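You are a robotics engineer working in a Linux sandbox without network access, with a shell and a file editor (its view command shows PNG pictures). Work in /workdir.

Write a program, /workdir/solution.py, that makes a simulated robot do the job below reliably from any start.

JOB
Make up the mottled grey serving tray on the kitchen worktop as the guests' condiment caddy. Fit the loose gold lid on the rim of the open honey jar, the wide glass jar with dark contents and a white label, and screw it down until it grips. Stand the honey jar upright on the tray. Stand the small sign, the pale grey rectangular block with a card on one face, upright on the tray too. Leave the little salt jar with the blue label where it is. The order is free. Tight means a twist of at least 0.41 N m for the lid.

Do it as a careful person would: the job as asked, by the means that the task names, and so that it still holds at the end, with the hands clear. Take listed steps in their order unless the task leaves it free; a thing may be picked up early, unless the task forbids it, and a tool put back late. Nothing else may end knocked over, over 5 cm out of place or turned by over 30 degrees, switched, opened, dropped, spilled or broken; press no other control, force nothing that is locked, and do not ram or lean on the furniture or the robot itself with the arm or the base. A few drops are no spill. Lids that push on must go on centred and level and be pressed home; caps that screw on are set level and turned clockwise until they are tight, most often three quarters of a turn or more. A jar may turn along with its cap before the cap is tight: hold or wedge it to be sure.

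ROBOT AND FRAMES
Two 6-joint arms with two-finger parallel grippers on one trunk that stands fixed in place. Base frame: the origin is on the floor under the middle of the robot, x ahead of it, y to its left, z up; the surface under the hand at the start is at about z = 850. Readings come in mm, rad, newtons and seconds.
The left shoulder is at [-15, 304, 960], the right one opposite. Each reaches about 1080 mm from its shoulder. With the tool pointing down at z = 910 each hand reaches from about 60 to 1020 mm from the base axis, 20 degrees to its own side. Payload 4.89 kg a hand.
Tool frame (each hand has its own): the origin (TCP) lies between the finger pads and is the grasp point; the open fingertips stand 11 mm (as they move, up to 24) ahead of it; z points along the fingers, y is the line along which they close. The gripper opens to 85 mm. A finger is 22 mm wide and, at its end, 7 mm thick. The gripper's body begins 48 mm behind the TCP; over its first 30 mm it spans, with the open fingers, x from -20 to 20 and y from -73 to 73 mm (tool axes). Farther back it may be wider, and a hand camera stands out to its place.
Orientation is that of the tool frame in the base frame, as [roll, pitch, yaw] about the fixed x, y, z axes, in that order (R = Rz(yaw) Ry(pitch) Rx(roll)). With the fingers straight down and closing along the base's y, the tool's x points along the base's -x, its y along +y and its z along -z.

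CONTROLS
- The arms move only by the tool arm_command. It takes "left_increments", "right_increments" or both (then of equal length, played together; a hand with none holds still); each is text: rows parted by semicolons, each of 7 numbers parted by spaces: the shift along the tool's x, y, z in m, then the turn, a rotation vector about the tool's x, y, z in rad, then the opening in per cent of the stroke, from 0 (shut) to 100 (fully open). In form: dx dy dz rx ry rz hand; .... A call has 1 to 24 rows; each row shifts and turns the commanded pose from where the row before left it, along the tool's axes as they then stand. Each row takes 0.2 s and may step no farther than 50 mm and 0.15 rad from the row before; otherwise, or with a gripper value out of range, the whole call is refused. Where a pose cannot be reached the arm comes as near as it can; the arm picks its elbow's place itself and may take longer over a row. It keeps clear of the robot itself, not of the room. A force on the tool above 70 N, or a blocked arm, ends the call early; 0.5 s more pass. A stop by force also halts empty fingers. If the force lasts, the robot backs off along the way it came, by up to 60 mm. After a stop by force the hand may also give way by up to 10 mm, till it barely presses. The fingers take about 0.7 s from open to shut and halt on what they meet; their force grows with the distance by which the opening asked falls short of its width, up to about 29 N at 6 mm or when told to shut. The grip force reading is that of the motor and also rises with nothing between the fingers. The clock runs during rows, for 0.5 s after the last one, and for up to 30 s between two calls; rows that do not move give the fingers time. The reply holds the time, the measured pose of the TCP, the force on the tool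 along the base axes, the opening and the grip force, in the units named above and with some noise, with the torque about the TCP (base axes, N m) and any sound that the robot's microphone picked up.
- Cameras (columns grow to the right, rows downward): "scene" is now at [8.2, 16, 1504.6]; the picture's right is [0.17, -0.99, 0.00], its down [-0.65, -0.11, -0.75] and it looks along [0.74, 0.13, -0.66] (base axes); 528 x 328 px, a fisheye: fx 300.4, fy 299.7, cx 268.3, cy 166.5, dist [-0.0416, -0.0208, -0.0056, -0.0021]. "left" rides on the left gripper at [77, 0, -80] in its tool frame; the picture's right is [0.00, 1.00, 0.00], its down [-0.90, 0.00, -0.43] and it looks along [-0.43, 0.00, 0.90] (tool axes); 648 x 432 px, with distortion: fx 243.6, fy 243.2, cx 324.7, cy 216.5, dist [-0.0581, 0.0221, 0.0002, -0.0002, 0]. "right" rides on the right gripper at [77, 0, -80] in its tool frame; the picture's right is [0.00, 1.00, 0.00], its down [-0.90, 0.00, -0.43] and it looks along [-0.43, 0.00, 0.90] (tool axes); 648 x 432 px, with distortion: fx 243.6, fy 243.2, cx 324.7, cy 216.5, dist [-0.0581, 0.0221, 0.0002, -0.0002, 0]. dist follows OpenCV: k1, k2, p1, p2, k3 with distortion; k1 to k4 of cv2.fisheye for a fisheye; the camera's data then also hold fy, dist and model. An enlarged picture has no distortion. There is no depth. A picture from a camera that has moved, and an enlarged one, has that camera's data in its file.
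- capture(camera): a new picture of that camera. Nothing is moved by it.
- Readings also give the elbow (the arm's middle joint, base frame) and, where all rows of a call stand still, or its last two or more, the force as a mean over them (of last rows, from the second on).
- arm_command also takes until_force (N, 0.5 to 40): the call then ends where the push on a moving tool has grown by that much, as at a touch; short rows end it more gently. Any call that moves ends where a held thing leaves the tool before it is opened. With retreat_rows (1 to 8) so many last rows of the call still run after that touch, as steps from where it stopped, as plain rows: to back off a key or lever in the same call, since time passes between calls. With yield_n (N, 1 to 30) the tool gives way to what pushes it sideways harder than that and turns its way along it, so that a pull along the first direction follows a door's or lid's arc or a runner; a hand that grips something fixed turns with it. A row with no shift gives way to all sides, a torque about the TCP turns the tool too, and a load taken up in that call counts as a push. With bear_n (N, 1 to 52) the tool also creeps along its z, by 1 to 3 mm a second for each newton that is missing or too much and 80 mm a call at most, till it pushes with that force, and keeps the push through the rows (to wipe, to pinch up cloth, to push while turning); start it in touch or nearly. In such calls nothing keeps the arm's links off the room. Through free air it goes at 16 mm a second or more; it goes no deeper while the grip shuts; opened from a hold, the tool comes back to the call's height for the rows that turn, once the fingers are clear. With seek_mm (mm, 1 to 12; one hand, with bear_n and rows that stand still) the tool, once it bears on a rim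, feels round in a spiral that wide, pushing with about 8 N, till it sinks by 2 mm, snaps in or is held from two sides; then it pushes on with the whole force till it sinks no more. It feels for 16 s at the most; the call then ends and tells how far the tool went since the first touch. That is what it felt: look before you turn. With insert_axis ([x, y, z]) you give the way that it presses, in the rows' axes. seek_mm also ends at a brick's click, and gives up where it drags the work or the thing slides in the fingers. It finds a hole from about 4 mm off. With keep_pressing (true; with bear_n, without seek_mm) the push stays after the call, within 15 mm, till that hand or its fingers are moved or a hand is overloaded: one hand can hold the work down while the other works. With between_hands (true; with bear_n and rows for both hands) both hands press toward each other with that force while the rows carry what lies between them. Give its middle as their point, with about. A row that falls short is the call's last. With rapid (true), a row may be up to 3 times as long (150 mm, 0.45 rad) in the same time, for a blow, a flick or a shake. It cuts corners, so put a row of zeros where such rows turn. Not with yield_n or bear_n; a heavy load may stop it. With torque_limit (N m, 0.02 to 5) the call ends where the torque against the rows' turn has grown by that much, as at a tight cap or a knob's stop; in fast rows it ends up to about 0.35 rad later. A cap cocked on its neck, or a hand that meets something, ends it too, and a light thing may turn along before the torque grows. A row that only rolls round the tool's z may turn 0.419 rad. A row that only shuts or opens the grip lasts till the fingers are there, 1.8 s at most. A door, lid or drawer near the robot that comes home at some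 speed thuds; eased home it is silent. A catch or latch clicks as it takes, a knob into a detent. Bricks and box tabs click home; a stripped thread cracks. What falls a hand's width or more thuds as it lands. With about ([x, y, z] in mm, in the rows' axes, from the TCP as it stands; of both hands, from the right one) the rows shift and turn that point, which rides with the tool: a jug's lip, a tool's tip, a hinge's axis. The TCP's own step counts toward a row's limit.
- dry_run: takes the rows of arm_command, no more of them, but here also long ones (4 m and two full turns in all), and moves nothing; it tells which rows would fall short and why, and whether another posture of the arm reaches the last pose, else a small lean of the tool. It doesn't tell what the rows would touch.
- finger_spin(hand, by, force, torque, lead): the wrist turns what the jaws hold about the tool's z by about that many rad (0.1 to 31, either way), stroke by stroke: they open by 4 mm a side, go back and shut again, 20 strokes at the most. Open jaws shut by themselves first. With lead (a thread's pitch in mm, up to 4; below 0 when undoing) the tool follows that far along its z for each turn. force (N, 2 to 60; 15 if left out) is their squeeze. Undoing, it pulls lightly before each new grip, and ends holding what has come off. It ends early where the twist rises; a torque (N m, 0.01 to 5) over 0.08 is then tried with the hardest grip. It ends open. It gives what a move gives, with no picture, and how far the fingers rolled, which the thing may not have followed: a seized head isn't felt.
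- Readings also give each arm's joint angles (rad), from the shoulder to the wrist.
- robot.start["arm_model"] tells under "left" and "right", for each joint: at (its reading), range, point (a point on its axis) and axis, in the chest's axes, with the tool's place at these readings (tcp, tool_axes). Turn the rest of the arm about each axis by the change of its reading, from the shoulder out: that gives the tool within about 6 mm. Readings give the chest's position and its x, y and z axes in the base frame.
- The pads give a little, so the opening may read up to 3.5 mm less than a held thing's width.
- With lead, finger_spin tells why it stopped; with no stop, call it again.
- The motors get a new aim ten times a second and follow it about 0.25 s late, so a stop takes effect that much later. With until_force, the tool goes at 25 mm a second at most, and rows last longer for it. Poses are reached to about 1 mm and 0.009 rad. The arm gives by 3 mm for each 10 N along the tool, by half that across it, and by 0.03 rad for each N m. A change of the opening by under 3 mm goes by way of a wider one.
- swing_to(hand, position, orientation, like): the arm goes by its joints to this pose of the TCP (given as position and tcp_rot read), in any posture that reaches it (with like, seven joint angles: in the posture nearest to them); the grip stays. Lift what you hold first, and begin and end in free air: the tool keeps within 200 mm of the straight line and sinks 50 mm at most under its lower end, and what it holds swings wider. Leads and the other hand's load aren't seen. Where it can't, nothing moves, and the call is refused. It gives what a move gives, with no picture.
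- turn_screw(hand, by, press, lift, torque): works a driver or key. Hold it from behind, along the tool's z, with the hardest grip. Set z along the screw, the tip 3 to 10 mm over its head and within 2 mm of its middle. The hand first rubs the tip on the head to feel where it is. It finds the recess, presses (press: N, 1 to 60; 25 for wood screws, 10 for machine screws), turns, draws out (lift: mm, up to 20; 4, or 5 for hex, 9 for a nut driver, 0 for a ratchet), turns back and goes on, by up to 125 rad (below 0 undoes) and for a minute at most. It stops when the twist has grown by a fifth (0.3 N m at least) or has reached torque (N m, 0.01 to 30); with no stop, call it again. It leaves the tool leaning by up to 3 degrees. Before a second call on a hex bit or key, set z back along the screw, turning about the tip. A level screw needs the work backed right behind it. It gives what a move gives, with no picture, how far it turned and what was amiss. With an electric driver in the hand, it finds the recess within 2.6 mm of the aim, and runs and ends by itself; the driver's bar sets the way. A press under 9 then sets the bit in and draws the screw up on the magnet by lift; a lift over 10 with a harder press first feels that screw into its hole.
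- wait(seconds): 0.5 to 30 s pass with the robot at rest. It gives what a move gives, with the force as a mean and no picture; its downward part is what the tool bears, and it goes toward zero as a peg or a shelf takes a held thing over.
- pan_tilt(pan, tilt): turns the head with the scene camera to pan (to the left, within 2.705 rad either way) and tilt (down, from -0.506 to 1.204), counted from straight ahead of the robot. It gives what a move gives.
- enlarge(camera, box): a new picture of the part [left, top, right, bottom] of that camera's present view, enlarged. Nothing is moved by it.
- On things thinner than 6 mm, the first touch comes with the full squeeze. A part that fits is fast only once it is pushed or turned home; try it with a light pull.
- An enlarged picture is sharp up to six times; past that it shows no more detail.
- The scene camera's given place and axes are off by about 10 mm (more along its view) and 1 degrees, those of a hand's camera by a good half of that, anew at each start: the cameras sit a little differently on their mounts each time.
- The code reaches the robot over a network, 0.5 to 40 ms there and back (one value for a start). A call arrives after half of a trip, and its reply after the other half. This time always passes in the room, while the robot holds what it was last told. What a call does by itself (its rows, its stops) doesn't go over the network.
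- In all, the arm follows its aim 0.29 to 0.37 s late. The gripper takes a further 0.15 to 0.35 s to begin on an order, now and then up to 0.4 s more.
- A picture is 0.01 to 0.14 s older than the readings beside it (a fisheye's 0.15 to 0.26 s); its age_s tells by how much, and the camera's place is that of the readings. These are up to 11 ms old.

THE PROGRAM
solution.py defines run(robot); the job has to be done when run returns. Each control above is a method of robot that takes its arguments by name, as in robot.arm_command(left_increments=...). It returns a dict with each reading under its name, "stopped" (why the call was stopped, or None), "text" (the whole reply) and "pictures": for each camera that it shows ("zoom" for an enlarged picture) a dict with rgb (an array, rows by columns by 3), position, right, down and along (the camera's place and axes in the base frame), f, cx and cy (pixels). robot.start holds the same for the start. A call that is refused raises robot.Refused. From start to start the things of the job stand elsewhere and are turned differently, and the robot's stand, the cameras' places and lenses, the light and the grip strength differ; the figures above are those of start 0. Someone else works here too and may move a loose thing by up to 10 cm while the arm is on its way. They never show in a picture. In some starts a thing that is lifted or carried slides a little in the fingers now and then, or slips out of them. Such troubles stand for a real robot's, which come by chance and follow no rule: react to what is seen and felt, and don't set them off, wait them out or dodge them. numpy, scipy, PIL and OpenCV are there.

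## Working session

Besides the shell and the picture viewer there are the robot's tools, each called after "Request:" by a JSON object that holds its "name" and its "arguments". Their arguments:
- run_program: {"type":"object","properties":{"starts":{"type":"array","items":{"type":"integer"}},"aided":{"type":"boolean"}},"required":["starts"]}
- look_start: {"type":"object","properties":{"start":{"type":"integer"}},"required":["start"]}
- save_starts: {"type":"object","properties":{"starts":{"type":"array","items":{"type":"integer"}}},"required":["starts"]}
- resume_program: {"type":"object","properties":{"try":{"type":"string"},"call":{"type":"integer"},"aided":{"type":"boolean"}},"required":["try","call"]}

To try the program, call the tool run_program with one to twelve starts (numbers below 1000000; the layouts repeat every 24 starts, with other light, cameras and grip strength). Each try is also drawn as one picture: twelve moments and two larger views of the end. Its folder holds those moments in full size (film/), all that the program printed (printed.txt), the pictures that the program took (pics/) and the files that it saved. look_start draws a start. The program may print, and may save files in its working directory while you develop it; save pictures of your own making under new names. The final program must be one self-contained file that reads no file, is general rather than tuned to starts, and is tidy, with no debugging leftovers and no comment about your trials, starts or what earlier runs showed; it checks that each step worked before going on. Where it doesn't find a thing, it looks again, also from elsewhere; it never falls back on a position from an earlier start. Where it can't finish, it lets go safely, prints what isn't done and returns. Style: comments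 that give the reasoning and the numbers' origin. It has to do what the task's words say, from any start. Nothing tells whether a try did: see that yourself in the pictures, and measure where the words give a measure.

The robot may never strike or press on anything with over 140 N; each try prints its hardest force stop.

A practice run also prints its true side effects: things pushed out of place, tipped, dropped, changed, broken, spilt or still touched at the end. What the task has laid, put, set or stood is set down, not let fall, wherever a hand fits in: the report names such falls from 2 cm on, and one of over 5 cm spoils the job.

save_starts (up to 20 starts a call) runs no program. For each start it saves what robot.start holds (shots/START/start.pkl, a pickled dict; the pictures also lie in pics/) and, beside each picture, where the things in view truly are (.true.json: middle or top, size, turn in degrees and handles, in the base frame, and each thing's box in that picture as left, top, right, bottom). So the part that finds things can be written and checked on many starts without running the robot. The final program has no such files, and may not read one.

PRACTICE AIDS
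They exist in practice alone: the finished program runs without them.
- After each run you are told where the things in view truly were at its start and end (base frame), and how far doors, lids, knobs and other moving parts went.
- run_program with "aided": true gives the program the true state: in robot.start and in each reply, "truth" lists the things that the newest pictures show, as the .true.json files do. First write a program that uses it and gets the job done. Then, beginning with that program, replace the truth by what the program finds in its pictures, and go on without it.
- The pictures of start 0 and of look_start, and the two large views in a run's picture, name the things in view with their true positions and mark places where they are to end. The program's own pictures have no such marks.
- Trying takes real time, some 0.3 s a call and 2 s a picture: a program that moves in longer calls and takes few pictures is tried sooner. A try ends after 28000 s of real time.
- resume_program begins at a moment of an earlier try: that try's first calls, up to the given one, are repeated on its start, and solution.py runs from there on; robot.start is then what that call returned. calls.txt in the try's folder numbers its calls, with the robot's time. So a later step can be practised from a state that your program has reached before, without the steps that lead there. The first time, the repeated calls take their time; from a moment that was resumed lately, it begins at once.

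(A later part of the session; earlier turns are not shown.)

```bash
cd /workdir && grep -H "TRUTH moved" runs/0{16,17,18,19,20}*/log.txt | cut -c1-190 | head -60; cat ed.py; ls runs | wc -l
```

```text
runs/016_start2/log.txt:[ 199.0]    TRUTH moved lid [651.0, -327.0, 891.0] -> [640.0, -333.0, 857.0] yaw -44.0 -42.0
runs/016_start2/log.txt:[ 264.5]    TRUTH moved lid [862.0, -175.0, 967.0] -> [862.0, -175.0, 945.0] yaw 45.0 45.0
runs/016_start2/log.txt:[ 688.9]    TRUTH moved lid [861.0, -175.0, 943.0] -> [863.0, -176.0, 969.0] yaw 143.0 143.0
runs/016_start2/log.txt:[ 693.8]    TRUTH moved lid [863.0, -176.0, 969.0] -> [884.0, -268.0, 970.0] yaw 143.0 143.0
runs/016_start2/log.txt:[ 699.4]    TRUTH moved lid [884.0, -268.0, 970.0] -> [904.0, -350.0, 970.0] yaw 143.0 145.0
runs/016_start2/log.txt:[ 700.7]    TRUTH moved lid [904.0, -350.0, 970.0] -> [902.0, -352.0, 999.0] yaw 145.0 145.0
runs/016_start2/log.txt:[ 703.6]    TRUTH moved lid [902.0, -352.0, 999.0] -> [860.0, -175.0, 999.0] yaw 145.0 145.0
runs/016_start2/log.txt:[ 709.1]    TRUTH moved lid [860.0, -175.0, 999.0] -> [861.0, -174.0, 953.0] yaw 145.0 145.0
runs/016_start2/log.txt:[ 711.2]    TRUTH moved lid [861.0, -174.0, 953.0] -> [861.0, -174.0, 943.0] yaw 145.0 145.0
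runs/016_start2/log.txt:[ 742.4]    TRUTH moved lid [861.0, -174.0, 943.0] -> [860.0, -174.0, 972.0] yaw 145.0 145.0
runs/016_start2/log.txt:[ 747.2]    TRUTH moved lid [860.0, -174.0, 972.0] -> [882.0, -270.0, 970.0] yaw 145.0 146.0
runs/016_start2/log.txt:[ 753.2]    TRUTH moved lid [882.0, -269.0, 970.0] -> [905.0, -360.0, 971.0] yaw 146.0 146.0
runs/016_start2/log.txt:[ 758.9]    TRUTH moved lid [905.0, -360.0, 971.0] -> [996.0, -374.0, 972.0] yaw 146.0 130.0
runs/016_start2/log.txt:[ 767.7]    TRUTH moved lid [996.0, -374.0, 972.0] -> [996.0, -373.0, 947.0] yaw 130.0 130.0
runs/016_start21/log.txt:[ 261.4]    TRUTH moved lid [609.0, 365.0, 943.0] -> [609.0, 365.0, 955.0] yaw 79.0 78.0
runs/016_start21/log.txt:[ 266.1]    TRUTH moved lid [609.0, 365.0, 955.0] -> [701.0, 372.0, 955.0] yaw 78.0 78.0
runs/016_start21/log.txt:[ 268.7]    TRUTH moved lid [701.0, 372.0, 955.0] -> [703.0, 371.0, 971.0] yaw 78.0 78.0
runs/016_start21/log.txt:[ 273.4]    TRUTH moved lid [703.0, 371.0, 971.0] -> [772.0, 375.0, 971.0] yaw 78.0 79.0
runs/016_start21/log.txt:[ 278.3]    TRUTH moved lid [772.0, 376.0, 971.0] -> [843.0, 379.0, 970.0] yaw 79.0 78.0
runs/016_start21/log.txt:[ 286.6]    TRUTH moved lid [843.0, 379.0, 970.0] -> [843.0, 379.0, 947.0] yaw 78.0 78.0
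runs/016_start6/log.txt:[ 303.4]    TRUTH moved lid [836.0, -67.0, 943.0] -> [836.0, -68.0, 954.0] yaw 43.0 43.0
runs/016_start6/log.txt:[ 308.1]    TRUTH moved lid [836.0, -68.0, 954.0] -> [864.0, -155.0, 955.0] yaw 43.0 43.0
runs/016_start6/log.txt:[ 310.8]    TRUTH moved lid [864.0, -155.0, 955.0] -> [864.0, -155.0, 971.0] yaw 43.0 43.0
runs/016_start6/log.txt:[ 315.9]    TRUTH moved lid [864.0, -155.0, 971.0] -> [886.0, -227.0, 970.0] yaw 43.0 43.0
runs/016_start6/log.txt:[ 320.8]    TRUTH moved lid [886.0, -227.0, 970.0] -> [910.0, -299.0, 970.0] yaw 43.0 43.0
runs/016_start6/log.txt:[ 326.9]    TRUTH moved lid [910.0, -299.0, 970.0] -> [1010.0, -323.0, 970.0] yaw 43.0 28.0
runs/016_start6/log.txt:[ 335.8]    TRUTH moved lid [1010.0, -323.0, 971.0] -> [1011.0, -323.0, 947.0] yaw 28.0 28.0
runs/018_start12/log.txt:[  64.8]    TRUTH moved tray [1013.0, -396.0, 858.0] -> [1028.0, -414.0, 858.0] yaw 140.0 135.0
runs/018_start22/log.txt:[ 166.0]    TRUTH moved jar [686.0, 276.0, 898.0] -> [680.0, 282.0, 898.0] yaw -53.0 -51.0
def sub(path, old, new):
    s=open(path).read(); assert s.count(old)==1, (path, old, s.count(old)); open(path,'w').write(s.replace(old,new))
def between(path, start, end, new):
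    s=open(path).read(); assert s.count(start)==1,(path,start,s.count(start)); a=s.index(start); b=s.index(end,a+1) if end else len(s)
    open(path,'w').write(s[:a]+new+s[b:])
A,B,C,D,E,F,G=['src/'+n+'.py' for n in 'a_head b_arm c_motion d_vision e_chart f_plan g_job'.split()]
64grep: runs/017*/log.txt: No such file or directory
grep: runs/019*/log.txt: No such file or directory
```

```bash
cd /workdir && sl(){ awk -F'[][]' -v a=$2 -v b=$3 '$2+0>a && $2+0<b' runs/$1/log.txt | cut -c1-260; echo ------; }; sl 018_start22 120 200; cat runs/020_start12/printed.txt | tail -30
```

```text
[ 124.0]   took: gap 59.0 grip force 44.5 ahead -0.1 height 21.6
[ 124.0] bring_lid 
[ 138.5]  fol#14 s: salt 0.41/w0.41 (-0.4,1.0 ±4) | jar 0.42/w0.42 (-0.4,0.9 ±0)
[ 145.5]   lid in fingers 1.0 true [ 0.5 -0.2  0.3] tilt 0 over jar [0. 1.]
[ 148.1]    arm l {'until_force': 3.0} at [685.9 278.  967.7] F [ 0.9 -0.3  0.8] M [0.01, 0.04, -0.01] gap 59.0 ose now lies on the row's line, as far along as the tool got
[ 148.1] screw_on [685.5 276.9 959.6]
[ 149.6]    arm l {'bear_n': 9.0} at [686.1 277.9 967.6] F [-1.7  0.5  8.2] M [-0.21, 0.12, -0.05] gap 59.0 
[ 166.0]    TRUTH moved jar [686.0, 276.0, 898.0] -> [680.0, 282.0, 898.0] yaw -53.0 -51.0
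[ 166.0]    arm l {'bear_n': 9.0, 'seek_mm': 4} at [679.7 281.9 960.4] F [-0.3  0.7  1.2] M [-0.07, -0.04, 0.01] gap 59.0 d from two sides; the commanded pose is now the measured one
[ 166.0] 
[ 170.7]    arm l {'bear_n': 9.0, 'torque_limit': 0.3} at [680.2 281.6 957.4] F [-0.6  1.   8.9] M [0.02, 0.09, 0.12] gap 59.0 
[ 170.7]   screw_on -> None {'lid': ([681.0, 282.0, 943.0], -143.0, 0), 'jar': ([681.0, 282.0, 898.0], -104.0, 0), 'sign': ([775.0, 496.0, 911.0], 75.0, 0)}
[ 174.6] tighten 
[ 174.6] shift jar 
[ 178.4]  fol#16 l: salt 0.76 (-0.3,0.9 ±4) | jar 0.77 (-0.8,-0.1 ±4)
[ 180.1]    load -0.08
[ 180.1] take jar left tilt 0 ahead 0 heading 45 [680.2 281.9 908. ]
[ 189.3]   took: gap 70.3 grip force 44.2 ahead -0.0 height 60.0
[ 195.8]    load 4.28
[ 196.8]  fol#17 l: salt 0.55 (-0.2,0.9 ±4)
[ 199.2]  fol#18 s: salt 0.40/w0.40 (-0.2,0.9 ±4)
[ 199.2] touch_down 
------
[163] note: lid slid 9.0
[323] Setback: the jar was held up on its way.
[427] Done.
cpu 31s views 27 twist 0.57 jar: margin 52 foot 854.0 tilt 0; sign: margin 61 foot 854.0 tilt 0; lid over jar 45.0 tilt 0
```

Request:
{"name": "run_program", "arguments": {"starts": [48,49,50,51,52,53,54,55,56,57,58,59], "aided": true}}

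```text
start 48: the program ran to its end; ended at 467 s after 253 calls; force stops 0; side effects: none; picture: runs/021_start48/film.png
truly, at the start (base frame, mm): breakfast honey jar middle [716.0, -174.0, 898.0], turned -50.0 degrees; serving tray middle [1052.0, -221.0, 858.0], turned -42.0 degrees; wifi sign middle [903.0, -2.0, 907.0], turned -78.0 degrees; lid middle [615.0, -290.0, 857.0], turned -45.0 degrees; salt jar middle [748.0, -341.0, 892.0], turned -45.0 degrees
truly, at the end (base frame, mm): breakfast honey jar middle [1011.0, -333.0, 902.0], turned -101.0 degrees; serving tray middle [1052.0, -221.0, 858.0], turned -42.0 degrees; wifi sign middle [1013.0, -199.0, 911.0], turned -136.0 degrees; scouring paste tub middle [646.0, -808.0, 899.0], turned -115.0 degrees; kitchen tap spout middle [431.0, -919.0, 1146.0], turned to 0.0 degrees (shut 0.0, open 60.0); washing-up liquid bottle middle [577.0, -887.0, 940.0], turned -115.0 degrees; back right burner knob middle [325.0, 502.0, 760.0], turned to 0.0 degrees (shut 0.0, open 160.0); front right burner knob middle [368.0, 460.0, 760.0], turned to 0.0 degrees (shut 0.0, open 160.0); glass hob lid middle [637.0, 963.0, 1175.0], turned to 90.0 degrees (shut 0.0, open 90.0); oven dial middle [155.0, 672.0, 760.0], turned to 0.0 degrees (shut 0.0, open 190.0); kitchen tap lever middle [452.0, -1024.0, 925.0], turned to -0.0 degrees (shut 0.0, open 40.0); salt jar middle [748.0, -341.0, 892.0], turned -45.0 degrees
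truly, parts that move: back right burner knob turns from 0 (shut) to 160 (open) degrees: 0 at the start, 0 to 0 on the way, 0 at the end; back left burner knob turns from 0 (shut) to 160 (open) degrees: 0 at the start, 0 to 0 on the way, 0 at the end; front right burner knob turns from 0 (shut) to 160 (open) degrees: 0 at the start, 0 to 0 on the way, 0 at the end; glass hob lid turns from 0 (shut) to 90 (open) degrees: 90 at the start, 90 to 90 on the way, 90 at the end; kitchen tap spout turns from 0 (shut) to 60 (open) degrees: 0 at the start, 0 to 0 on the way, 0 at the end; kitchen tap lever turns from 0 (shut) to 40 (open) degrees: -0 at the start, -0 to -0 on the way, -0 at the end; oven dial turns from 0 (shut) to 190 (open) degrees: 0 at the start, 0 to 0 on the way, 0 at the end; lighter trigger slides from 0 (shut) to 3 (open) mm: -0 at the start, -0 to -0 on the way, -0 at the end
[98] Setback: the sign is not where it was expected.
[467] Done.
cpu 43s views 30 twist 0.56 jar: margin 51 foot 854.0 tilt 0; sign: margin 62 foot 854.0 tilt 0; lid over jar 45.0 tilt 0

start 49: the program ran to its end; ended at 417 s after 321 calls; force stops 0; side effects: tap spout was changed; picture: runs/021_start49/film.png
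truly, at the start (base frame, mm): breakfast honey jar middle [700.0, -341.0, 898.0], turned -58.0 degrees; serving tray middle [993.0, -244.0, 858.0], turned -40.0 degrees; wifi sign middle [808.0, -106.0, 907.0], turned -177.0 degrees; salt jar middle [704.0, -449.0, 892.0], turned -45.0 degrees; lid middle [615.0, -290.0, 857.0], turned -45.0 degrees; scouring paste tub middle [646.0, -808.0, 899.0], turned -115.0 degrees
truly, at the end (base frame, mm): breakfast honey jar middle [700.0, -341.0, 898.0], turned -58.0 degrees; serving tray middle [993.0, -244.0, 858.0], turned -40.0 degrees; wifi sign middle [808.0, -106.0, 907.0], turned -177.0 degrees; scouring paste tub middle [646.0, -808.0, 899.0], turned -115.0 degrees; washing-up liquid bottle middle [576.0, -887.0, 940.0], turned -115.0 degrees; kitchen tap spout middle [422.0, -929.0, 1146.0], turned to 9.0 degrees (shut 0.0, open 60.0); back right burner knob middle [325.0, 502.0, 760.0], turned to 0.0 degrees (shut 0.0, open 160.0); front right burner knob middle [368.0, 460.0, 760.0], turned to 0.0 degrees (shut 0.0, open 160.0); back left burner knob middle [283.0, 545.0, 760.0], turned to 0.0 degrees (shut 0.0, open 160.0); salt jar middle [704.0, -449.0, 892.0], turned -45.0 degrees; glass hob lid middle [637.0, 962.0, 1175.0], turned to 90.0 degrees (shut 0.0, open 90.0); kitchen tap lever middle [452.0, -1024.0, 925.0], turned to -0.0 degrees (shut 0.0, open 40.0); lid middle [615.0, -290.0, 857.0], turned -45.0 degrees
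truly, parts that move: back right burner knob turns from 0 (shut) to 160 (open) degrees: 0 at the start, 0 to 0 on the way, 0 at the end; front right burner knob turns from 0 (shut) to 160 (open) degrees: 0 at the start, 0 to 0 on the way, 0 at the end; back left burner knob turns from 0 (shut) to 160 (open) degrees: 0 at the start, 0 to 0 on the way, 0 at the end; glass hob lid turns from 0 (shut) to 90 (open) degrees: 90 at the start, 90 to 90 on the way, 90 at the end; oven dial turns from 0 (shut) to 190 (open) degrees: 0 at the start, 0 to 0 on the way, 0 at the end; kitchen tap spout turns from 0 (shut) to 60 (open) degrees: 9 at the start, 9 to 9 on the way, 9 at the end; kitchen tap lever turns from 0 (shut) to 40 (open) degrees: -0 at the start, -0 to -0 on the way, -0 at the end
[56] Setback: the right hand stopped 170 mm short: stopped in row 3 (right hand): the arm was blocked (forearm on s
[72] Setback: the jar is not where it was expected.
[92] Setback: the jar is not where it was expected.
[114] Setback: the jar is not where it was expected.
[134] Setback: the jar is not where it was expected.
[156] Setback: the jar is not where it was expected.
[177] Setback: the jar is not where it was expected.
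[198] Setback: the jar is not where it was expected.
[219] Setback: the jar is not where it was expected.
[240] Setback: the jar is not where it was expected.
[261] Setback: the jar is not where it was expected.
[282] Setback: the jar is not where it was expected.
[303] Setback: the jar is not where it was expected.
[323] Setback: the jar is not where it was expected.
[345] Setback: the jar is not where it was expected.
[367] Setback: the jar is not where it was expected.
[388] Setback: the jar is not where it was expected.
[409] Setback: the jar is not where it was expected.
[416] Not done: the sign is not on the tray; the lid is not on the jar; the lid is not tight; the jar is not on the 
cpu 59s views 75 twist 0.00 jar: margin -121 foot 850.0 tilt 0; sign: margin -158 foot 850.0 tilt 0; lid over jar -41.0 tilt 0

start 50: the program ran to its end; ended at 373 s after 205 calls; force stops 0; side effects: none; picture: runs/021_start50/film.png
truly, at the start (base frame, mm): breakfast honey jar middle [858.0, -176.0, 898.0], turned -36.0 degrees; serving tray middle [1072.0, -257.0, 858.0], turned 128.0 degrees; wifi sign middle [916.0, -23.0, 907.0], turned -107.0 degrees; lid middle [651.0, -325.0, 857.0], turned -45.0 degrees; salt jar middle [784.0, -376.0, 892.0], turned -45.0 degrees
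truly, at the end (base frame, mm): breakfast honey jar middle [999.0, -370.0, 902.0], turned -96.0 degrees; serving tray middle [1072.0, -257.0, 858.0], turned 128.0 degrees; wifi sign middle [1020.0, -240.0, 911.0], turned -135.0 degrees; back left burner knob middle [318.0, 509.0, 760.0], turned to 0.0 degrees (shut 0.0, open 160.0); back right burner knob middle [361.0, 467.0, 760.0], turned to 0.0 degrees (shut 0.0, open 160.0); lid middle [612.0, -923.0, 1019.0], turned -115.0 degrees; kitchen tap spout middle [467.0, -954.0, 1146.0], turned to 0.0 degrees (shut 0.0, open 60.0); scouring paste tub middle [681.0, -843.0, 899.0], turned -115.0 degrees; front right burner knob middle [403.0, 425.0, 760.0], turned to 0.0 degrees (shut 0.0, open 160.0); washing-up liquid bottle middle [612.0, -923.0, 940.0], turned -115.0 degrees; glass hob lid middle [672.0, 927.0, 1175.0], turned to 90.0 degrees (shut 0.0, open 90.0); salt jar middle [784.0, -376.0, 892.0], turned -45.0 degrees
truly, parts that move: back left burner knob turns from 0 (shut) to 160 (open) degrees: 0 at the start, 0 to 0 on the way, 0 at the end; back right burner knob turns from 0 (shut) to 160 (open) degrees: 0 at the start, 0 to 0 on the way, 0 at the end; front left burner knob turns from 0 (shut) to 160 (open) degrees: 0 at the start, 0 to 0 on the way, 0 at the end; front right burner knob turns from 0 (shut) to 160 (open) degrees: 0 at the start, 0 to 0 on the way, 0 at the end; oven timer turns from 0 (shut) to 200 (open) degrees: 0 at the start, 0 to 0 on the way, 0 at the end; glass hob lid turns from 0 (shut) to 90 (open) degrees: 90 at the start, 90 to 90 on the way, 90 at the end; kitchen tap spout turns from 0 (shut) to 60 (open) degrees: 0 at the start, 0 to 0 on the way, 0 at the end;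 lighter trigger slides from 0 (shut) to 3 (open) mm: -0 at the start, -0 to -0 on the way, -0 at the end
[186] note: lid slid 5.0
[373] Done.
cpu 30s views 25 twist 0.58 jar: margin 48 foot 854.0 tilt 0; sign: margin 57 foot 854.0 tilt 0; lid over jar 45.0 tilt 0

start 51: the program ran to its end; ended at 446 s after 246 calls; force stops 0; side effects: none; picture: runs/021_start51/film.png
truly, at the start (base frame, mm): breakfast honey jar middle [890.0, -155.0, 898.0], turned -154.0 degrees; serving tray middle [1078.0, -272.0, 858.0], turned -41.0 degrees; wifi sign middle [952.0, 31.0, 907.0], turned -171.0 degrees; lid middle [651.0, -254.0, 857.0], turned -45.0 degrees
truly, at the end (base frame, mm): breakfast honey jar middle [1043.0, -383.0, 902.0], turned 150.0 degrees; serving tray middle [1078.0, -272.0, 858.0], turned -41.0 degrees; wifi sign middle [1049.0, -286.0, 911.0], turned -180.0 degrees; kitchen tap spout middle [467.0, -883.0, 1146.0], turned to 0.0 degrees (shut 0.0, open 60.0); lid middle [612.0, -852.0, 1019.0], turned -115.0 degrees; washing-up liquid bottle middle [612.0, -852.0, 940.0], turned -115.0 degrees; scouring paste tub middle [681.0, -773.0, 899.0], turned -115.0 degrees; back right burner knob middle [361.0, 538.0, 760.0], turned to 0.0 degrees (shut 0.0, open 160.0); front right burner knob middle [403.0, 495.0, 760.0], turned to 0.0 degrees (shut 0.0, open 160.0); kitchen tap lever middle [488.0, -989.0, 925.0], turned to -0.0 degrees (shut 0.0, open 40.0); oven dial middle [191.0, 707.0, 760.0], turned to 0.0 degrees (shut 0.0, open 190.0)
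truly, parts that move: back right burner knob turns from 0 (shut) to 160 (open) degrees: 0 at the start, 0 to 0 on the way, 0 at the end; back left burner knob turns from 0 (shut) to 160 (open) degrees: 0 at the start, 0 to 0 on the way, 0 at the end; front right burner knob turns from 0 (shut) to 160 (open) degrees: 0 at the start, 0 to 0 on the way, 0 at the end; front left burner knob turns from 0 (shut) to 160 (open) degrees: 0 at the start, 0 to 0 on the way, 0 at the end; kitchen tap spout turns from 0 (shut) to 60 (open) degrees: 0 at the start, 0 to 0 on the way, 0 at the end; kitchen tap lever turns from 0 (shut) to 40 (open) degrees: -0 at the start, -0 to -0 on the way, -0 at the end; oven dial turns from 0 (shut) to 190 (open) degrees: 0 at the start, 0 to 0 on the way, 0 at the end; lighter trigger slides from 0 (shut) to 3 (open) mm: -0 at the start, -0 to -0 on the way, -0 at the end
[446] Done.
cpu 34s views 29 twist 0.60 jar: margin 49 foot 854.0 tilt 0; sign: margin 59 foot 854.0 tilt 0; lid over jar 45.0 tilt 0

start 52: the program ran to its end; ended at 379 s after 210 calls; force stops 0; side effects: none; picture: runs/021_start52/film.png
truly, at the start (base frame, mm): breakfast honey jar middle [803.0, -129.0, 898.0], turned -20.0 degrees; serving tray middle [1042.0, -330.0, 858.0], turned 143.0 degrees; wifi sign middle [949.0, -40.0, 907.0], turned -130.0 degrees; salt jar middle [717.0, -392.0, 892.0], turned -45.0 degrees; lid middle [686.0, -290.0, 857.0], turned -45.0 degrees
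truly, at the end (base frame, mm): breakfast honey jar middle [952.0, -399.0, 902.0], turned -83.0 degrees; serving tray middle [1042.0, -330.0, 858.0], turned 143.0 degrees; wifi sign middle [1024.0, -278.0, 911.0], turned -134.0 degrees; back left burner knob middle [354.0, 545.0, 760.0], turned to 0.0 degrees (shut 0.0, open 160.0); kitchen tap spout middle [502.0, -919.0, 1146.0], turned to 0.0 degrees (shut 0.0, open 60.0); back right burner knob middle [396.0, 502.0, 760.0], turned to 0.0 degrees (shut 0.0, open 160.0); lid middle [647.0, -887.0, 1019.0], turned -115.0 degrees; front right burner knob middle [439.0, 460.0, 760.0], turned to 0.0 degrees (shut 0.0, open 160.0); washing-up liquid bottle middle [647.0, -887.0, 940.0], turned -115.0 degrees; scouring paste tub middle [716.0, -808.0, 899.0], turned -115.0 degrees; salt jar middle [717.0, -392.0, 892.0], turned -45.0 degrees; kitchen tap lever middle [523.0, -1024.0, 925.0], turned to -0.0 degrees (shut 0.0, open 40.0); glass hob lid middle [708.0, 962.0, 1175.0], turned to 90.0 degrees (shut 0.0, open 90.0)
truly, parts that move: back left burner knob turns from 0 (shut) to 160 (open) degrees: 0 at the start, 0 to 0 on the way, 0 at the end; back right burner knob turns from 0 (shut) to 160 (open) degrees: 0 at the start, 0 to 0 on the way, 0 at the end; front left burner knob turns from 0 (shut) to 160 (open) degrees: 0 at the start, 0 to 0 on the way, 0 at the end; front right burner knob turns from 0 (shut) to 160 (open) degrees: 0 at the start, 0 to 0 on the way, 0 at the end; oven timer turns from 0 (shut) to 200 (open) degrees: 0 at the start, 0 to 0 on the way, 0 at the end; oven dial turns from 0 (shut) to 190 (open) degrees: 0 at the start, 0 to 0 on the way, 0 at the end; glass hob lid turns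 from 0 (shut) to 90 (open) degrees: 90 at the start, 90 to 90 on the way, 90 at the end; kitchen tap spout turns from 0 (shut) to 60 (open) degrees: 0 at the start, 0 to 0 on the way, 0 at the end
[379] Done.
cpu 28s views 25 twist 0.59 jar: margin 65 foot 854.0 tilt 0; sign: margin 57 foot 854.0 tilt 0; lid over jar 45.0 tilt 0

start 53: the program ran to its end; ended at 453 s after 244 calls; force stops 0; side effects: none; picture: runs/021_start53/film.png
truly, at the start (base frame, mm): breakfast honey jar middle [704.0, -199.0, 898.0], turned 57.0 degrees; serving tray middle [1088.0, -203.0, 858.0], turned -57.0 degrees; wifi sign middle [871.0, 24.0, 907.0], turned -76.0 degrees; lid middle [615.0, -290.0, 857.0], turned -45.0 degrees; salt jar middle [724.0, -365.0, 892.0], turned -45.0 degrees
truly, at the end (base frame, mm): breakfast honey jar middle [945.0, -224.0, 902.0], turned -10.0 degrees; serving tray middle [1088.0, -203.0, 858.0], turned -57.0 degrees; wifi sign middle [1022.0, -265.0, 911.0], turned -135.0 degrees; scouring paste tub middle [646.0, -808.0, 899.0], turned -115.0 degrees; kitchen tap spout middle [431.0, -919.0, 1146.0], turned to 0.0 degrees (shut 0.0, open 60.0); washing-up liquid bottle middle [577.0, -887.0, 940.0], turned -115.0 degrees; back right burner knob middle [325.0, 502.0, 760.0], turned to 0.0 degrees (shut 0.0, open 160.0); front right burner knob middle [368.0, 460.0, 760.0], turned to 0.0 degrees (shut 0.0, open 160.0); glass hob lid middle [637.0, 963.0, 1175.0], turned to 90.0 degrees (shut 0.0, open 90.0); salt jar middle [724.0, -365.0, 892.0], turned -45.0 degrees; oven dial middle [155.0, 672.0, 760.0], turned to 0.0 degrees (shut 0.0, open 190.0); kitchen tap lever middle [452.0, -1024.0, 925.0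], turned to -0.0 degrees (shut 0.0, open 40.0)
truly, parts that move: back right burner knob turns from 0 (shut) to 160 (open) degrees: 0 at the start, 0 to 0 on the way, 0 at the end; back left burner knob turns from 0 (shut) to 160 (open) degrees: 0 at the start, 0 to 0 on the way, 0 at the end; front right burner knob turns from 0 (shut) to 160 (open) degrees: 0 at the start, 0 to 0 on the way, 0 at the end; front left burner knob turns from 0 (shut) to 160 (open) degrees: 0 at the start, 0 to 0 on the way, 0 at the end; oven timer turns from 0 (shut) to 200 (open) degrees: 0 at the start, 0 to 0 on the way, 0 at the end; glass hob lid turns from 0 (shut) to 90 (open) degrees: 90 at the start, 90 to 90 on the way, 90 at the end; kitchen tap spout turns from 0 (shut) to 60 (open) degrees: 0 at the start, 0 to 0 on the way, 0 at the end; kitchen tap lever turns from 0 (shut) to 40 (open) degrees: -0 at the start, -0 to -0 on the way, -0 at the end
[453] Done.
cpu 32s views 28 twist 0.61 jar: margin 35 foot 854.0 tilt 0; sign: margin 58 foot 854.0 tilt 0; lid over jar 45.0 tilt 0

start 54: the program ran to its end; ended at 398 s after 215 calls; force stops 0; side effects: none; picture: runs/021_start54/film.png
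truly, at the start (base frame, mm): breakfast honey jar middle [834.0, -69.0, 898.0], turned -137.0 degrees; serving tray middle [1069.0, -229.0, 858.0], turned -48.0 degrees; wifi sign middle [981.0, 47.0, 907.0], turned -12.0 degrees; salt jar middle [779.0, -310.0, 892.0], turned -45.0 degrees; lid middle [651.0, -255.0, 857.0], turned -45.0 degrees
truly, at the end (base frame, mm): breakfast honey jar middle [975.0, -276.0, 902.0], turned 159.0 degrees; serving tray middle [1069.0, -229.0, 858.0], turned -48.0 degrees; wifi sign middle [1117.0, -186.0, 911.0], turned 15.0 degrees; kitchen tap spout middle [466.0, -883.0, 1146.0], turned to 0.0 degrees (shut 0.0, open 60.0); lid middle [612.0, -852.0, 1019.0], turned -115.0 degrees; washing-up liquid bottle middle [612.0, -852.0, 940.0], turned -115.0 degrees; back right burner knob middle [361.0, 538.0, 760.0], turned to 0.0 degrees (shut 0.0, open 160.0); scouring paste tub middle [681.0, -773.0, 899.0], turned -115.0 degrees; front right burner knob middle [403.0, 495.0, 760.0], turned to 0.0 degrees (shut 0.0, open 160.0); kitchen tap lever middle [487.0, -989.0, 925.0], turned to -0.0 degrees (shut 0.0, open 40.0); oven dial middle [191.0, 707.0, 760.0], turned to 0.0 degrees (shut 0.0, open 190.0)
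truly, parts that move: back right burner knob turns from 0 (shut) to 160 (open) degrees: 0 at the start, 0 to 0 on the way, 0 at the end; back left burner knob turns from 0 (shut) to 160 (open) degrees: 0 at the start, 0 to 0 on the way, 0 at the end; front right burner knob turns from 0 (shut) to 160 (open) degrees: 0 at the start, 0 to 0 on the way, 0 at the end; front left burner knob turns from 0 (shut) to 160 (open) degrees: 0 at the start, 0 to 0 on the way, 0 at the end; oven dial turns from 0 (shut) to 190 (open) degrees: 0 at the start, 0 to 0 on the way, 0 at the end; lighter trigger slides from 0 (shut) to 3 (open) mm: -0 at the start, -0 to -0 on the way, -0 at the end; coffee maker lid turns from 0 (shut) to 85 (open) degrees: -0 at the start, -0 to -0 on the way, -0 at the end; coffee maker switch turns from 0 (shut) to 36 (open) degrees: -0 at the start, -0 to -0 on the way, -0 at the end
[198] note: lid slid 8.0
[398] Done.
cpu 28s views 26 twist 0.59 jar: margin 68 foot 854.0 tilt 0; sign: margin 83 foot 854.0 tilt 0; lid over jar 45.0 tilt 0

start 55: the program ran to its end; ended at 428 s after 234 calls; force stops 0; side effects: none; picture: runs/021_start55/film.png
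truly, at the start (base frame, mm): breakfast honey jar middle [710.0, -184.0, 898.0], turned 106.0 degrees; serving tray middle [1073.0, -145.0, 858.0], turned 132.0 degrees; wifi sign middle [867.0, 81.0, 907.0], turned 151.0 degrees; lid middle [615.0, -290.0, 857.0], turned -45.0 degrees; salt jar middle [786.0, -303.0, 892.0], turned -45.0 degrees
truly, at the end (base frame, mm): breakfast honey jar middle [1009.0, -263.0, 902.0], turned 48.0 degrees; serving tray middle [1073.0, -145.0, 858.0], turned 132.0 degrees; wifi sign middle [1011.0, -179.0, 911.0], turned 149.0 degrees; lid middle [577.0, -887.0, 1019.0], turned -115.0 degrees; scouring paste tub middle [646.0, -808.0, 899.0], turned -115.0 degrees; kitchen tap spout middle [431.0, -919.0, 1146.0], turned to 0.0 degrees (shut 0.0, open 60.0); washing-up liquid bottle middle [577.0, -887.0, 940.0], turned -115.0 degrees; back right burner knob middle [325.0, 502.0, 760.0], turned to 0.0 degrees (shut 0.0, open 160.0); front right burner knob middle [368.0, 460.0, 760.0], turned to 0.0 degrees (shut 0.0, open 160.0); glass hob lid middle [637.0, 963.0, 1175.0], turned to 90.0 degrees (shut 0.0, open 90.0); oven dial middle [155.0, 672.0, 760.0], turned to 0.0 degrees (shut 0.0, open 190.0); kitchen tap lever middle [452.0, -1024.0, 925.0], turned to -0.0 degrees (shut 0.0, open 40.0)
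truly, parts that move: back right burner knob turns from 0 (shut) to 160 (open) degrees: 0 at the start, 0 to 0 on the way, 0 at the end; back left burner knob turns from 0 (shut) to 160 (open) degrees: 0 at the start, 0 to 0 on the way, 0 at the end; front right burner knob turns from 0 (shut) to 160 (open) degrees: 0 at the start, 0 to 0 on the way, 0 at the end; front left burner knob turns from 0 (shut) to 160 (open) degrees: 0 at the start, 0 to 0 on the way, 0 at the end; oven timer turns from 0 (shut) to 200 (open) degrees: 0 at the start, 0 to 0 on the way, 0 at the end; glass hob lid turns from 0 (shut) to 90 (open) degrees: 90 at the start, 90 to 90 on the way, 90 at the end; oven dial turns from 0 (shut) to 190 (open) degrees: 0 at the start, 0 to 0 on the way, 0 at the end; kitchen tap spout turns from 0 (shut) to 60 (open) degrees: 0 at the start, 0 to 0 on the way, 0 at the end
[428] Done.
cpu 28s views 25 twist 0.61 jar: margin 49 foot 854.0 tilt 0; sign: margin 51 foot 854.0 tilt 0; lid over jar 45.0 tilt 0

start 56: the program ran to its end; ended at 405 s after 215 calls; force stops 0; side effects: none; picture: runs/021_start56/film.png
truly, at the start (base frame, mm): breakfast honey jar middle [697.0, -172.0, 898.0], turned -3.0 degrees; serving tray middle [901.0, -428.0, 858.0], turned 134.0 degrees; wifi sign middle [967.0, -75.0, 907.0], turned 17.0 degrees; salt jar middle [644.0, -445.0, 892.0], turned -45.0 degrees; lid middle [615.0, -290.0, 857.0], turned -45.0 degrees
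truly, at the end (base frame, mm): breakfast honey jar middle [801.0, -482.0, 902.0], turned -84.0 degrees; serving tray middle [901.0, -428.0, 858.0], turned 134.0 degrees; wifi sign middle [941.0, -371.0, 911.0], turned 0.0 degrees; scouring paste tub middle [646.0, -808.0, 899.0], turned -115.0 degrees; salt jar middle [644.0, -445.0, 892.0], turned -45.0 degrees; kitchen tap spout middle [431.0, -919.0, 1146.0], turned to 0.0 degrees (shut 0.0, open 60.0); washing-up liquid bottle middle [577.0, -887.0, 940.0], turned -115.0 degrees; back right burner knob middle [325.0, 502.0, 760.0], turned to 0.0 degrees (shut 0.0, open 160.0); front right burner knob middle [368.0, 460.0, 760.0], turned to 0.0 degrees (shut 0.0, open 160.0); oven timer middle [198.0, 630.0, 760.0], turned to 0.0 degrees (shut 0.0, open 200.0); lid middle [801.0, -482.0, 947.0], turned -12.0 degrees; glass hob lid middle [637.0, 963.0, 1175.0], turned to 90.0 degrees (shut 0.0, open 90.0); kitchen tap lever middle [452.0, -1024.0, 925.0], turned to -0.0 degrees (shut 0.0, open 40.0)
truly, parts that move: back right burner knob turns from 0 (shut) to 160 (open) degrees: 0 at the start, 0 to 0 on the way, 0 at the end; back left burner knob turns from 0 (shut) to 160 (open) degrees: 0 at the start, 0 to 0 on the way, 0 at the end; front right burner knob turns from 0 (shut) to 160 (open) degrees: 0 at the start, 0 to 0 on the way, 0 at the end; front left burner knob turns from 0 (shut) to 160 (open) degrees: 0 at the start, 0 to 0 on the way, 0 at the end; oven timer turns from 0 (shut) to 200 (open) degrees: 0 at the start, 0 to 0 on the way, 0 at the end; glass hob lid turns from 0 (shut) to 90 (open) degrees: 90 at the start, 90 to 90 on the way, 90 at the end; kitchen tap spout turns from 0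 (shut) to 60 (open) degrees: 0 at the start, 0 to 0 on the way, 0 at the end; coffee maker lid turns from 0 (shut) to 85 (open) degrees: -0 at the start, -0 to -0 on the way, -0 at the end
[405] Done.
cpu 36s views 26 twist 0.57 jar: margin 65 foot 854.0 tilt 0; sign: margin 61 foot 854.0 tilt 0; lid over jar 45.0 tilt 0

start 57: the program ran to its end; ended at 368 s after 201 calls; force stops 0; side effects: none; picture: runs/021_start57/film.png
truly, at the start (base frame, mm): breakfast honey jar middle [776.0, -74.0, 898.0], turned 178.0 degrees; serving tray middle [1044.0, -177.0, 858.0], turned -49.0 degrees; wifi sign middle [901.0, -7.0, 907.0], turned -120.0 degrees; lid middle [615.0, -290.0, 857.0], turned -45.0 degrees; salt jar middle [760.0, -329.0, 892.0], turned -45.0 degrees
truly, at the end (base frame, mm): breakfast honey jar middle [918.0, -228.0, 902.0], turned 113.0 degrees; serving tray middle [1044.0, -177.0, 858.0], turned -49.0 degrees; wifi sign middle [1005.0, -148.0, 911.0], turned -135.0 degrees; lid middle [577.0, -887.0, 1019.0], turned -115.0 degrees; scouring paste tub middle [646.0, -808.0, 899.0], turned -115.0 degrees; kitchen tap spout middle [431.0, -919.0, 1146.0], turned to 0.0 degrees (shut 0.0, open 60.0); washing-up liquid bottle middle [577.0, -887.0, 940.0], turned -115.0 degrees; back right burner knob middle [325.0, 502.0, 760.0], turned to 0.0 degrees (shut 0.0, open 160.0); front right burner knob middle [368.0, 460.0, 760.0], turned to 0.0 degrees (shut 0.0, open 160.0); glass hob lid middle [637.0, 963.0, 1175.0], turned to 90.0 degrees (shut 0.0, open 90.0); oven dial middle [155.0, 672.0, 760.0], turned to 0.0 degrees (shut 0.0, open 190.0); kitchen tap lever middle [452.0, -1024.0, 925.0], turned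 to -0.0 degrees (shut 0.0, open 40.0)
truly, parts that move: back right burner knob turns from 0 (shut) to 160 (open) degrees: 0 at the start, 0 to 0 on the way, 0 at the end; back left burner knob turns from 0 (shut) to 160 (open) degrees: 0 at the start, 0 to 0 on the way, 0 at the end; front right burner knob turns from 0 (shut) to 160 (open) degrees: 0 at the start, 0 to 0 on the way, 0 at the end; front left burner knob turns from 0 (shut) to 160 (open) degrees: 0 at the start, 0 to 0 on the way, 0 at the end; oven timer turns from 0 (shut) to 200 (open) degrees: 0 at the start, 0 to 0 on the way, 0 at the end; glass hob lid turns from 0 (shut) to 90 (open) degrees: 90 at the start, 90 to 90 on the way, 90 at the end; oven dial turns from 0 (shut) to 190 (open) degrees: 0 at the start, 0 to 0 on the way, 0 at the end; kitchen tap spout turns from 0 (shut) to 60 (open) degrees: 0 at the start, 0 to 0 on the way, 0 at the end
[368] Done.
cpu 28s views 24 twist 0.59 jar: margin 47 foot 854.0 tilt 0; sign: margin 58 foot 854.0 tilt 0; lid over jar 45.0 tilt 0

start 58: the program ran to its end; ended at 413 s after 220 calls; force stops 0; side effects: none; picture: runs/021_start58/film.png
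truly, at the start (base frame, mm): breakfast honey jar middle [607.0, -181.0, 898.0], turned -45.0 degrees; serving tray middle [953.0, -319.0, 858.0], turned -42.0 degrees; wifi sign middle [822.0, -41.0, 907.0], turned 43.0 degrees; salt jar middle [649.0, -440.0, 892.0], turned -45.0 degrees; lid middle [615.0, -290.0, 857.0], turned -45.0 degrees
truly, at the end (base frame, mm): breakfast honey jar middle [996.0, -208.0, 902.0], turned -93.0 degrees; serving tray middle [953.0, -319.0, 858.0], turned -42.0 degrees; wifi sign middle [893.0, -334.0, 911.0], turned 30.0 degrees; scouring paste tub middle [646.0, -808.0, 899.0], turned -115.0 degrees; salt jar middle [649.0, -440.0, 892.0], turned -45.0 degrees; kitchen tap spout middle [431.0, -919.0, 1146.0], turned to 0.0 degrees (shut 0.0, open 60.0); washing-up liquid bottle middle [577.0, -887.0, 940.0], turned -115.0 degrees; back right burner knob middle [325.0, 502.0, 760.0], turned to 0.0 degrees (shut 0.0, open 160.0); front right burner knob middle [368.0, 460.0, 760.0], turned to 0.0 degrees (shut 0.0, open 160.0); oven timer middle [198.0, 630.0, 760.0], turned to 0.0 degrees (shut 0.0, open 200.0); glass hob lid middle [637.0, 963.0, 1175.0], turned to 90.0 degrees (shut 0.0, open 90.0); kitchen tap lever middle [452.0, -1024.0, 925.0], turned to -0.0 degrees (shut 0.0, open 40.0)
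truly, parts that move: back right burner knob turns from 0 (shut) to 160 (open) degrees: 0 at the start, 0 to 0 on the way, 0 at the end; front right burner knob turns from 0 (shut) to 160 (open) degrees: 0 at the start, 0 to 0 on the way, 0 at the end; back left burner knob turns from 0 (shut) to 160 (open) degrees: 0 at the start, 0 to 0 on the way, 0 at the end; front left burner knob turns from 0 (shut) to 160 (open) degrees: 0 at the start, 0 to 0 on the way, 0 at the end; oven timer turns from 0 (shut) to 200 (open) degrees: 0 at the start, 0 to 0 on the way, 0 at the end; glass hob lid turns from 0 (shut) to 90 (open) degrees: 90 at the start, 90 to 90 on the way, 90 at the end; oven dial turns from 0 (shut) to 190 (open) degrees: 0 at the start, 0 to 0 on the way, 0 at the end; kitchen tap spout turns from 0 (shut) to 60 (open) degrees: 0 at the start, 0 to 0 on the way, 0 at the end
[413] Done.
cpu 36s views 26 twist 0.58 jar: margin 53 foot 854.0 tilt 0; sign: margin 58 foot 854.0 tilt 0; lid over jar 45.0 tilt 0

start 59: the program ran to its end; ended at 433 s after 242 calls; force stops 0; side effects: none; picture: runs/021_start59/film.png
truly, at the start (base frame, mm): breakfast honey jar middle [735.0, -107.0, 898.0], turned -109.0 degrees; serving tray middle [1024.0, -308.0, 858.0], turned 138.0 degrees; wifi sign middle [955.0, -95.0, 907.0], turned -111.0 degrees; salt jar middle [718.0, -371.0, 892.0], turned -45.0 degrees; lid middle [615.0, -290.0, 857.0], turned -45.0 degrees
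truly, at the end (base frame, mm): breakfast honey jar middle [942.0, -353.0, 902.0], turned -173.0 degrees; serving tray middle [1024.0, -308.0, 858.0], turned 138.0 degrees; wifi sign middle [1030.0, -241.0, 911.0], turned -135.0 degrees; lid middle [576.0, -887.0, 1019.0], turned -115.0 degrees; scouring paste tub middle [646.0, -808.0, 899.0], turned -115.0 degrees; kitchen tap spout middle [431.0, -919.0, 1146.0], turned to 0.0 degrees (shut 0.0, open 60.0); washing-up liquid bottle middle [576.0, -887.0, 940.0], turned -115.0 degrees; back right burner knob middle [325.0, 502.0, 760.0], turned to 0.0 degrees (shut 0.0, open 160.0); front right burner knob middle [368.0, 460.0, 760.0], turned to 0.0 degrees (shut 0.0, open 160.0); salt jar middle [718.0, -371.0, 892.0], turned -45.0 degrees; glass hob lid middle [637.0, 962.0, 1175.0], turned to 90.0 degrees (shut 0.0, open 90.0); oven dial middle [156.0, 672.0, 760.0], turned to 0.0 degrees (shut 0.0, open 190.0); kitchen tap lever middle [452.0, -1024.0, 925.0], turned to -0.0 degrees (shut 0.0, open 40.0)
truly, parts that move: back right burner knob turns from 0 (shut) to 160 (open) degrees: 0 at the start, 0 to 0 on the way, 0 at the end; back left burner knob turns from 0 (shut) to 160 (open) degrees: 0 at the start, 0 to 0 on the way, 0 at the end; front right burner knob turns from 0 (shut) to 160 (open) degrees: 0 at the start, 0 to 0 on the way, 0 at the end; front left burner knob turns from 0 (shut) to 160 (open) degrees: 0 at the start, 0 to 0 on the way, 0 at the end; oven timer turns from 0 (shut) to 200 (open) degrees: 0 at the start, 0 to 0 on the way, 0 at the end; glass hob lid turns from 0 (shut) to 90 (open) degrees: 90 at the start, 90 to 90 on the way, 90 at the end; oven dial turns from 0 (shut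) to 190 (open) degrees: 0 at the start, 0 to 0 on the way, 0 at the end; coffee maker lid turns from 0 (shut) to 85 (open) degrees: -0 at the start, -0 to -0 on the way, -0 at the end
[79] Setback: the sign was held up on its way.
[433] Done.
cpu 35s views 26 twist 0.61 jar: margin 65 foot 854.0 tilt 0; sign: margin 67 foot 854.0 tilt 0; lid over jar 45.0 tilt 0
```

```bash
cd /workdir; head -60 runs/021_start49/log.txt | cut -c1-330; grep -n "" runs/021_start49/calls.txt | sed -n 25,50p | cut -c1-220
```

```text
[   0.0] survey 
[   8.8]  dis#1 s: tray w0.86 (-12.4,5.9,3d ±113)
[  12.2]  fol#2 s: tray 0.75 (-29.5,12.5,2d ±104)
[  12.2]  dis#2 s: lid w0.82 (-17.9,12.5 ±66) | salt w0.57 (-15.5,14.0 ±83) | sign w0.79 (-25.5,11.7,1d ±83) | jar w0.29
[  20.5]  fol#3 s: tray 0.86 (-23.7,14.3,1d ±94) | sign 0.79 (-18.9,12.2,1d ±74)
[  20.5]  dis#3 s: jar w0.21
[  23.9]  fol#4 s: tray 0.90 (-21.1,18.4,1d ±85) | lid 0.86 (-9.6,15.1 ±51) | salt 0.54/w0.54 (-8.9,17.8 ±69) | sign 0.82 (-17.1,13.1,1d ±67)
[  23.9]  dis#4 s: jar w0.35 (198.1,-473.4 ±125)
[  29.5]  fol#5 r: lid 0.98 (-4.4,3.5 ±17) | sign 0.26 (-6.8,2.3,1d ±29)
[  32.2]  fol#6 r: lid 0.97 (-4.4,3.3 ±16) | sign 0.21 (-6.7,2.1,1d ±28)
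[  32.2]   pinpoint lid -4.2,3.5 ±15.7 cam [ 1.   1.2  1.6 -0.1  0.   0. ]
[  41.2]  fol#7 r: lid 0.97 (0.2,-1.0 ±4) | salt 0.65 (1.7,-2.6 ±17)
[  43.5]  fol#8 r: lid 0.97 (0.7,-1.0 ±3) | salt 0.71 (1.3,-3.0 ±16)
[  43.5]   pinpoint lid 0.9,-0.9 ±0.4 cam [-4.8 -0.1  1.5 -0.  -0.1 -0.1]
[  47.9]  fol#9 r: tray 0.86 (-1.8,-0.3,1d ±11) | sign 0.95 (-1.3,-0.7,1d ±11)
[  51.6]  fol#10 r: lid 0.76/w0.76 (0.9,-0.9 ±0) | salt 0.84 (-0.4,-0.5 ±8)
[  56.3]    arm r {} at [ 638. -761. 1057.] F [-2.1  1.4  1.6] M [-0.18, 0.0, -0.13] gap 85.3 mething outside); the commanded pose is now the measured one
[  56.3] Setback: the right hand stopped 170 mm short: stopped in row 3 (right hand): the arm was blocked (forearm on something outside); the commanded pose is now the measured one.
[  56.3] make_safe 
[  56.3] put_down 
[  71.5]  fol#11 r: jar 0.13/w0.13 (212.9,-507.4 ±40)
[  71.5] Setback: the jar is not where it was expected.
[  71.5] make_safe 
[  71.5] put_down 
[  77.7] survey 
[  80.0]  fol#12 s: tray 0.96 (-0.9,-0.9,1d ±10) | lid 0.81/w0.81 (0.9,-0.9 ±0) | salt 0.59 (-0.2,-0.6 ±8) | sign 0.83 (0.1,-1.0,1d ±10)
[  80.0]  dis#12 s: jar w0.28
[  83.3]  fol#13 s: tray 0.88 (-0.8,-0.9,1d ±10) | sign 0.83 (0.3,-0.8,1d ±9)
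[  83.3]  dis#13 s: jar w0.22
[  86.5]  fol#14 s: tray 0.94 (-0.9,-1.0,1d ±10) | lid 0.84 (0.9,-0.9 ±0) | salt 0.55/w0.55 (-0.1,-0.8 ±7) | sign 0.87 (0.4,-0.8,0d ±9)
[  86.5]  dis#14 s: jar w0.37 (225.8,-494.0 ±40)
[  92.5]  fol#15 r: jar 0.14/w0.17 (225.8,-494.0 ±40)
[  92.5] Setback: the jar is not where it was expected.
[  92.5] make_safe 
[  92.5] put_down 
[  98.9] survey 
[ 101.2]  fol#16 s: tray 0.98 (-0.9,-1.3,1d ±10) | lid 0.80/w0.80 (0.9,-0.9 ±0) | salt 0.59 (0.1,-1.1 ±7) | sign 0.83 (0.6,-1.0,0d ±9)
[ 101.2]  dis#16 s: jar w0.28
[ 104.4]  fol#17 s: tray 0.88 (-0.8,-1.3,1d ±10) | sign 0.84 (0.7,-0.9,0d ±8)
[ 104.4]  dis#17 s: jar w0.23
[ 107.5]  fol#18 s: tray 0.95 (-0.8,-1.3,1d ±10) | lid 0.84 (0.9,-0.9 ±0) | salt 0.55/w0.55 (0.2,-1.3 ±7) | sign 0.87 (0.9,-0.9,0d ±8)
[ 107.5]  dis#18 s: jar w0.37 (229.7,-488.1 ±39)
[ 113.7]  fol#19 r: jar 0.14/w0.16 (229.7,-488.1 ±39)
[ 113.7] Setback: the jar is not where it was expected.
[ 113.7] make_safe 
[ 113.7] put_down 
[ 119.8] survey 
[ 122.1]  fol#20 s: tray 0.97 (-0.8,-1.4,1d ±9) | lid 0.80/w0.80 (0.9,-0.9 ±0) | salt 0.61 (0.3,-1.4 ±7) | sign 0.84 (1.0,-0.9,0d ±8)
[ 122.1]  dis#20 s: jar w0.29
[ 125.4]  fol#21 s: tray 0.88 (-0.7,-1.4,1d ±9) | sign 0.84 (1.1,-0.9,0d ±8)
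[ 125.4]  dis#21 s: jar w0.23
[ 128.6]  fol#22 s: tray 0.94 (-0.7,-1.4,1d ±9) | lid 0.84 (0.9,-0.9 ±0) | salt 0.56/w0.56 (0.4,-1.5 ±6) | sign 0.87 (1.2,-0.9,0d ±7)
[ 128.6]  dis#22 s: jar w0.36 (227.3,-488.1 ±39)
[ 134.4]  fol#23 r: jar 0.14/w0.17 (227.3,-488.1 ±39)
[ 134.4] Setback: the jar is not where it was expected.
[ 134.4] make_safe 
[ 134.4] put_down 
[ 140.6] survey 
[ 142.9]  fol#24 s: tray 0.97 (-0.7,-1.5,1d ±9) | lid 0.80/w0.80 (0.9,-0.9 ±0) | salt 0.58 (0.5,-1.5 ±6) | sign 0.84 (1.2,-0.9,0d ±7)
25:25 42.5 s arm_command
26:26 43.5 s wait
27:27 43.6 s capture
28:28 46.9 s arm_command
29:29 47.9 s wait
30:30 47.9 s capture
31:31 50.5 s arm_command
32:32 51.6 s wait
33:33 51.6 s capture
34:34 55.2 s arm_command
35:35 56.3 s arm_command
36:36 57.2 s arm_command
37:37 59.0 s arm_command
38:38 60.8 s arm_command
39:39 66.1 s arm_command
40:40 68.4 s arm_command
41:41 70.5 s arm_command
42:42 71.5 s wait
43:43 71.5 s capture
44:44 72.7 s arm_command
45:45 73.5 s arm_command
46:46 75.6 s arm_command
47:47 77.7 s arm_command
48:48 79.0 s pan_tilt
49:49 80.0 s wait
50:50 80.0 s enlarge
```

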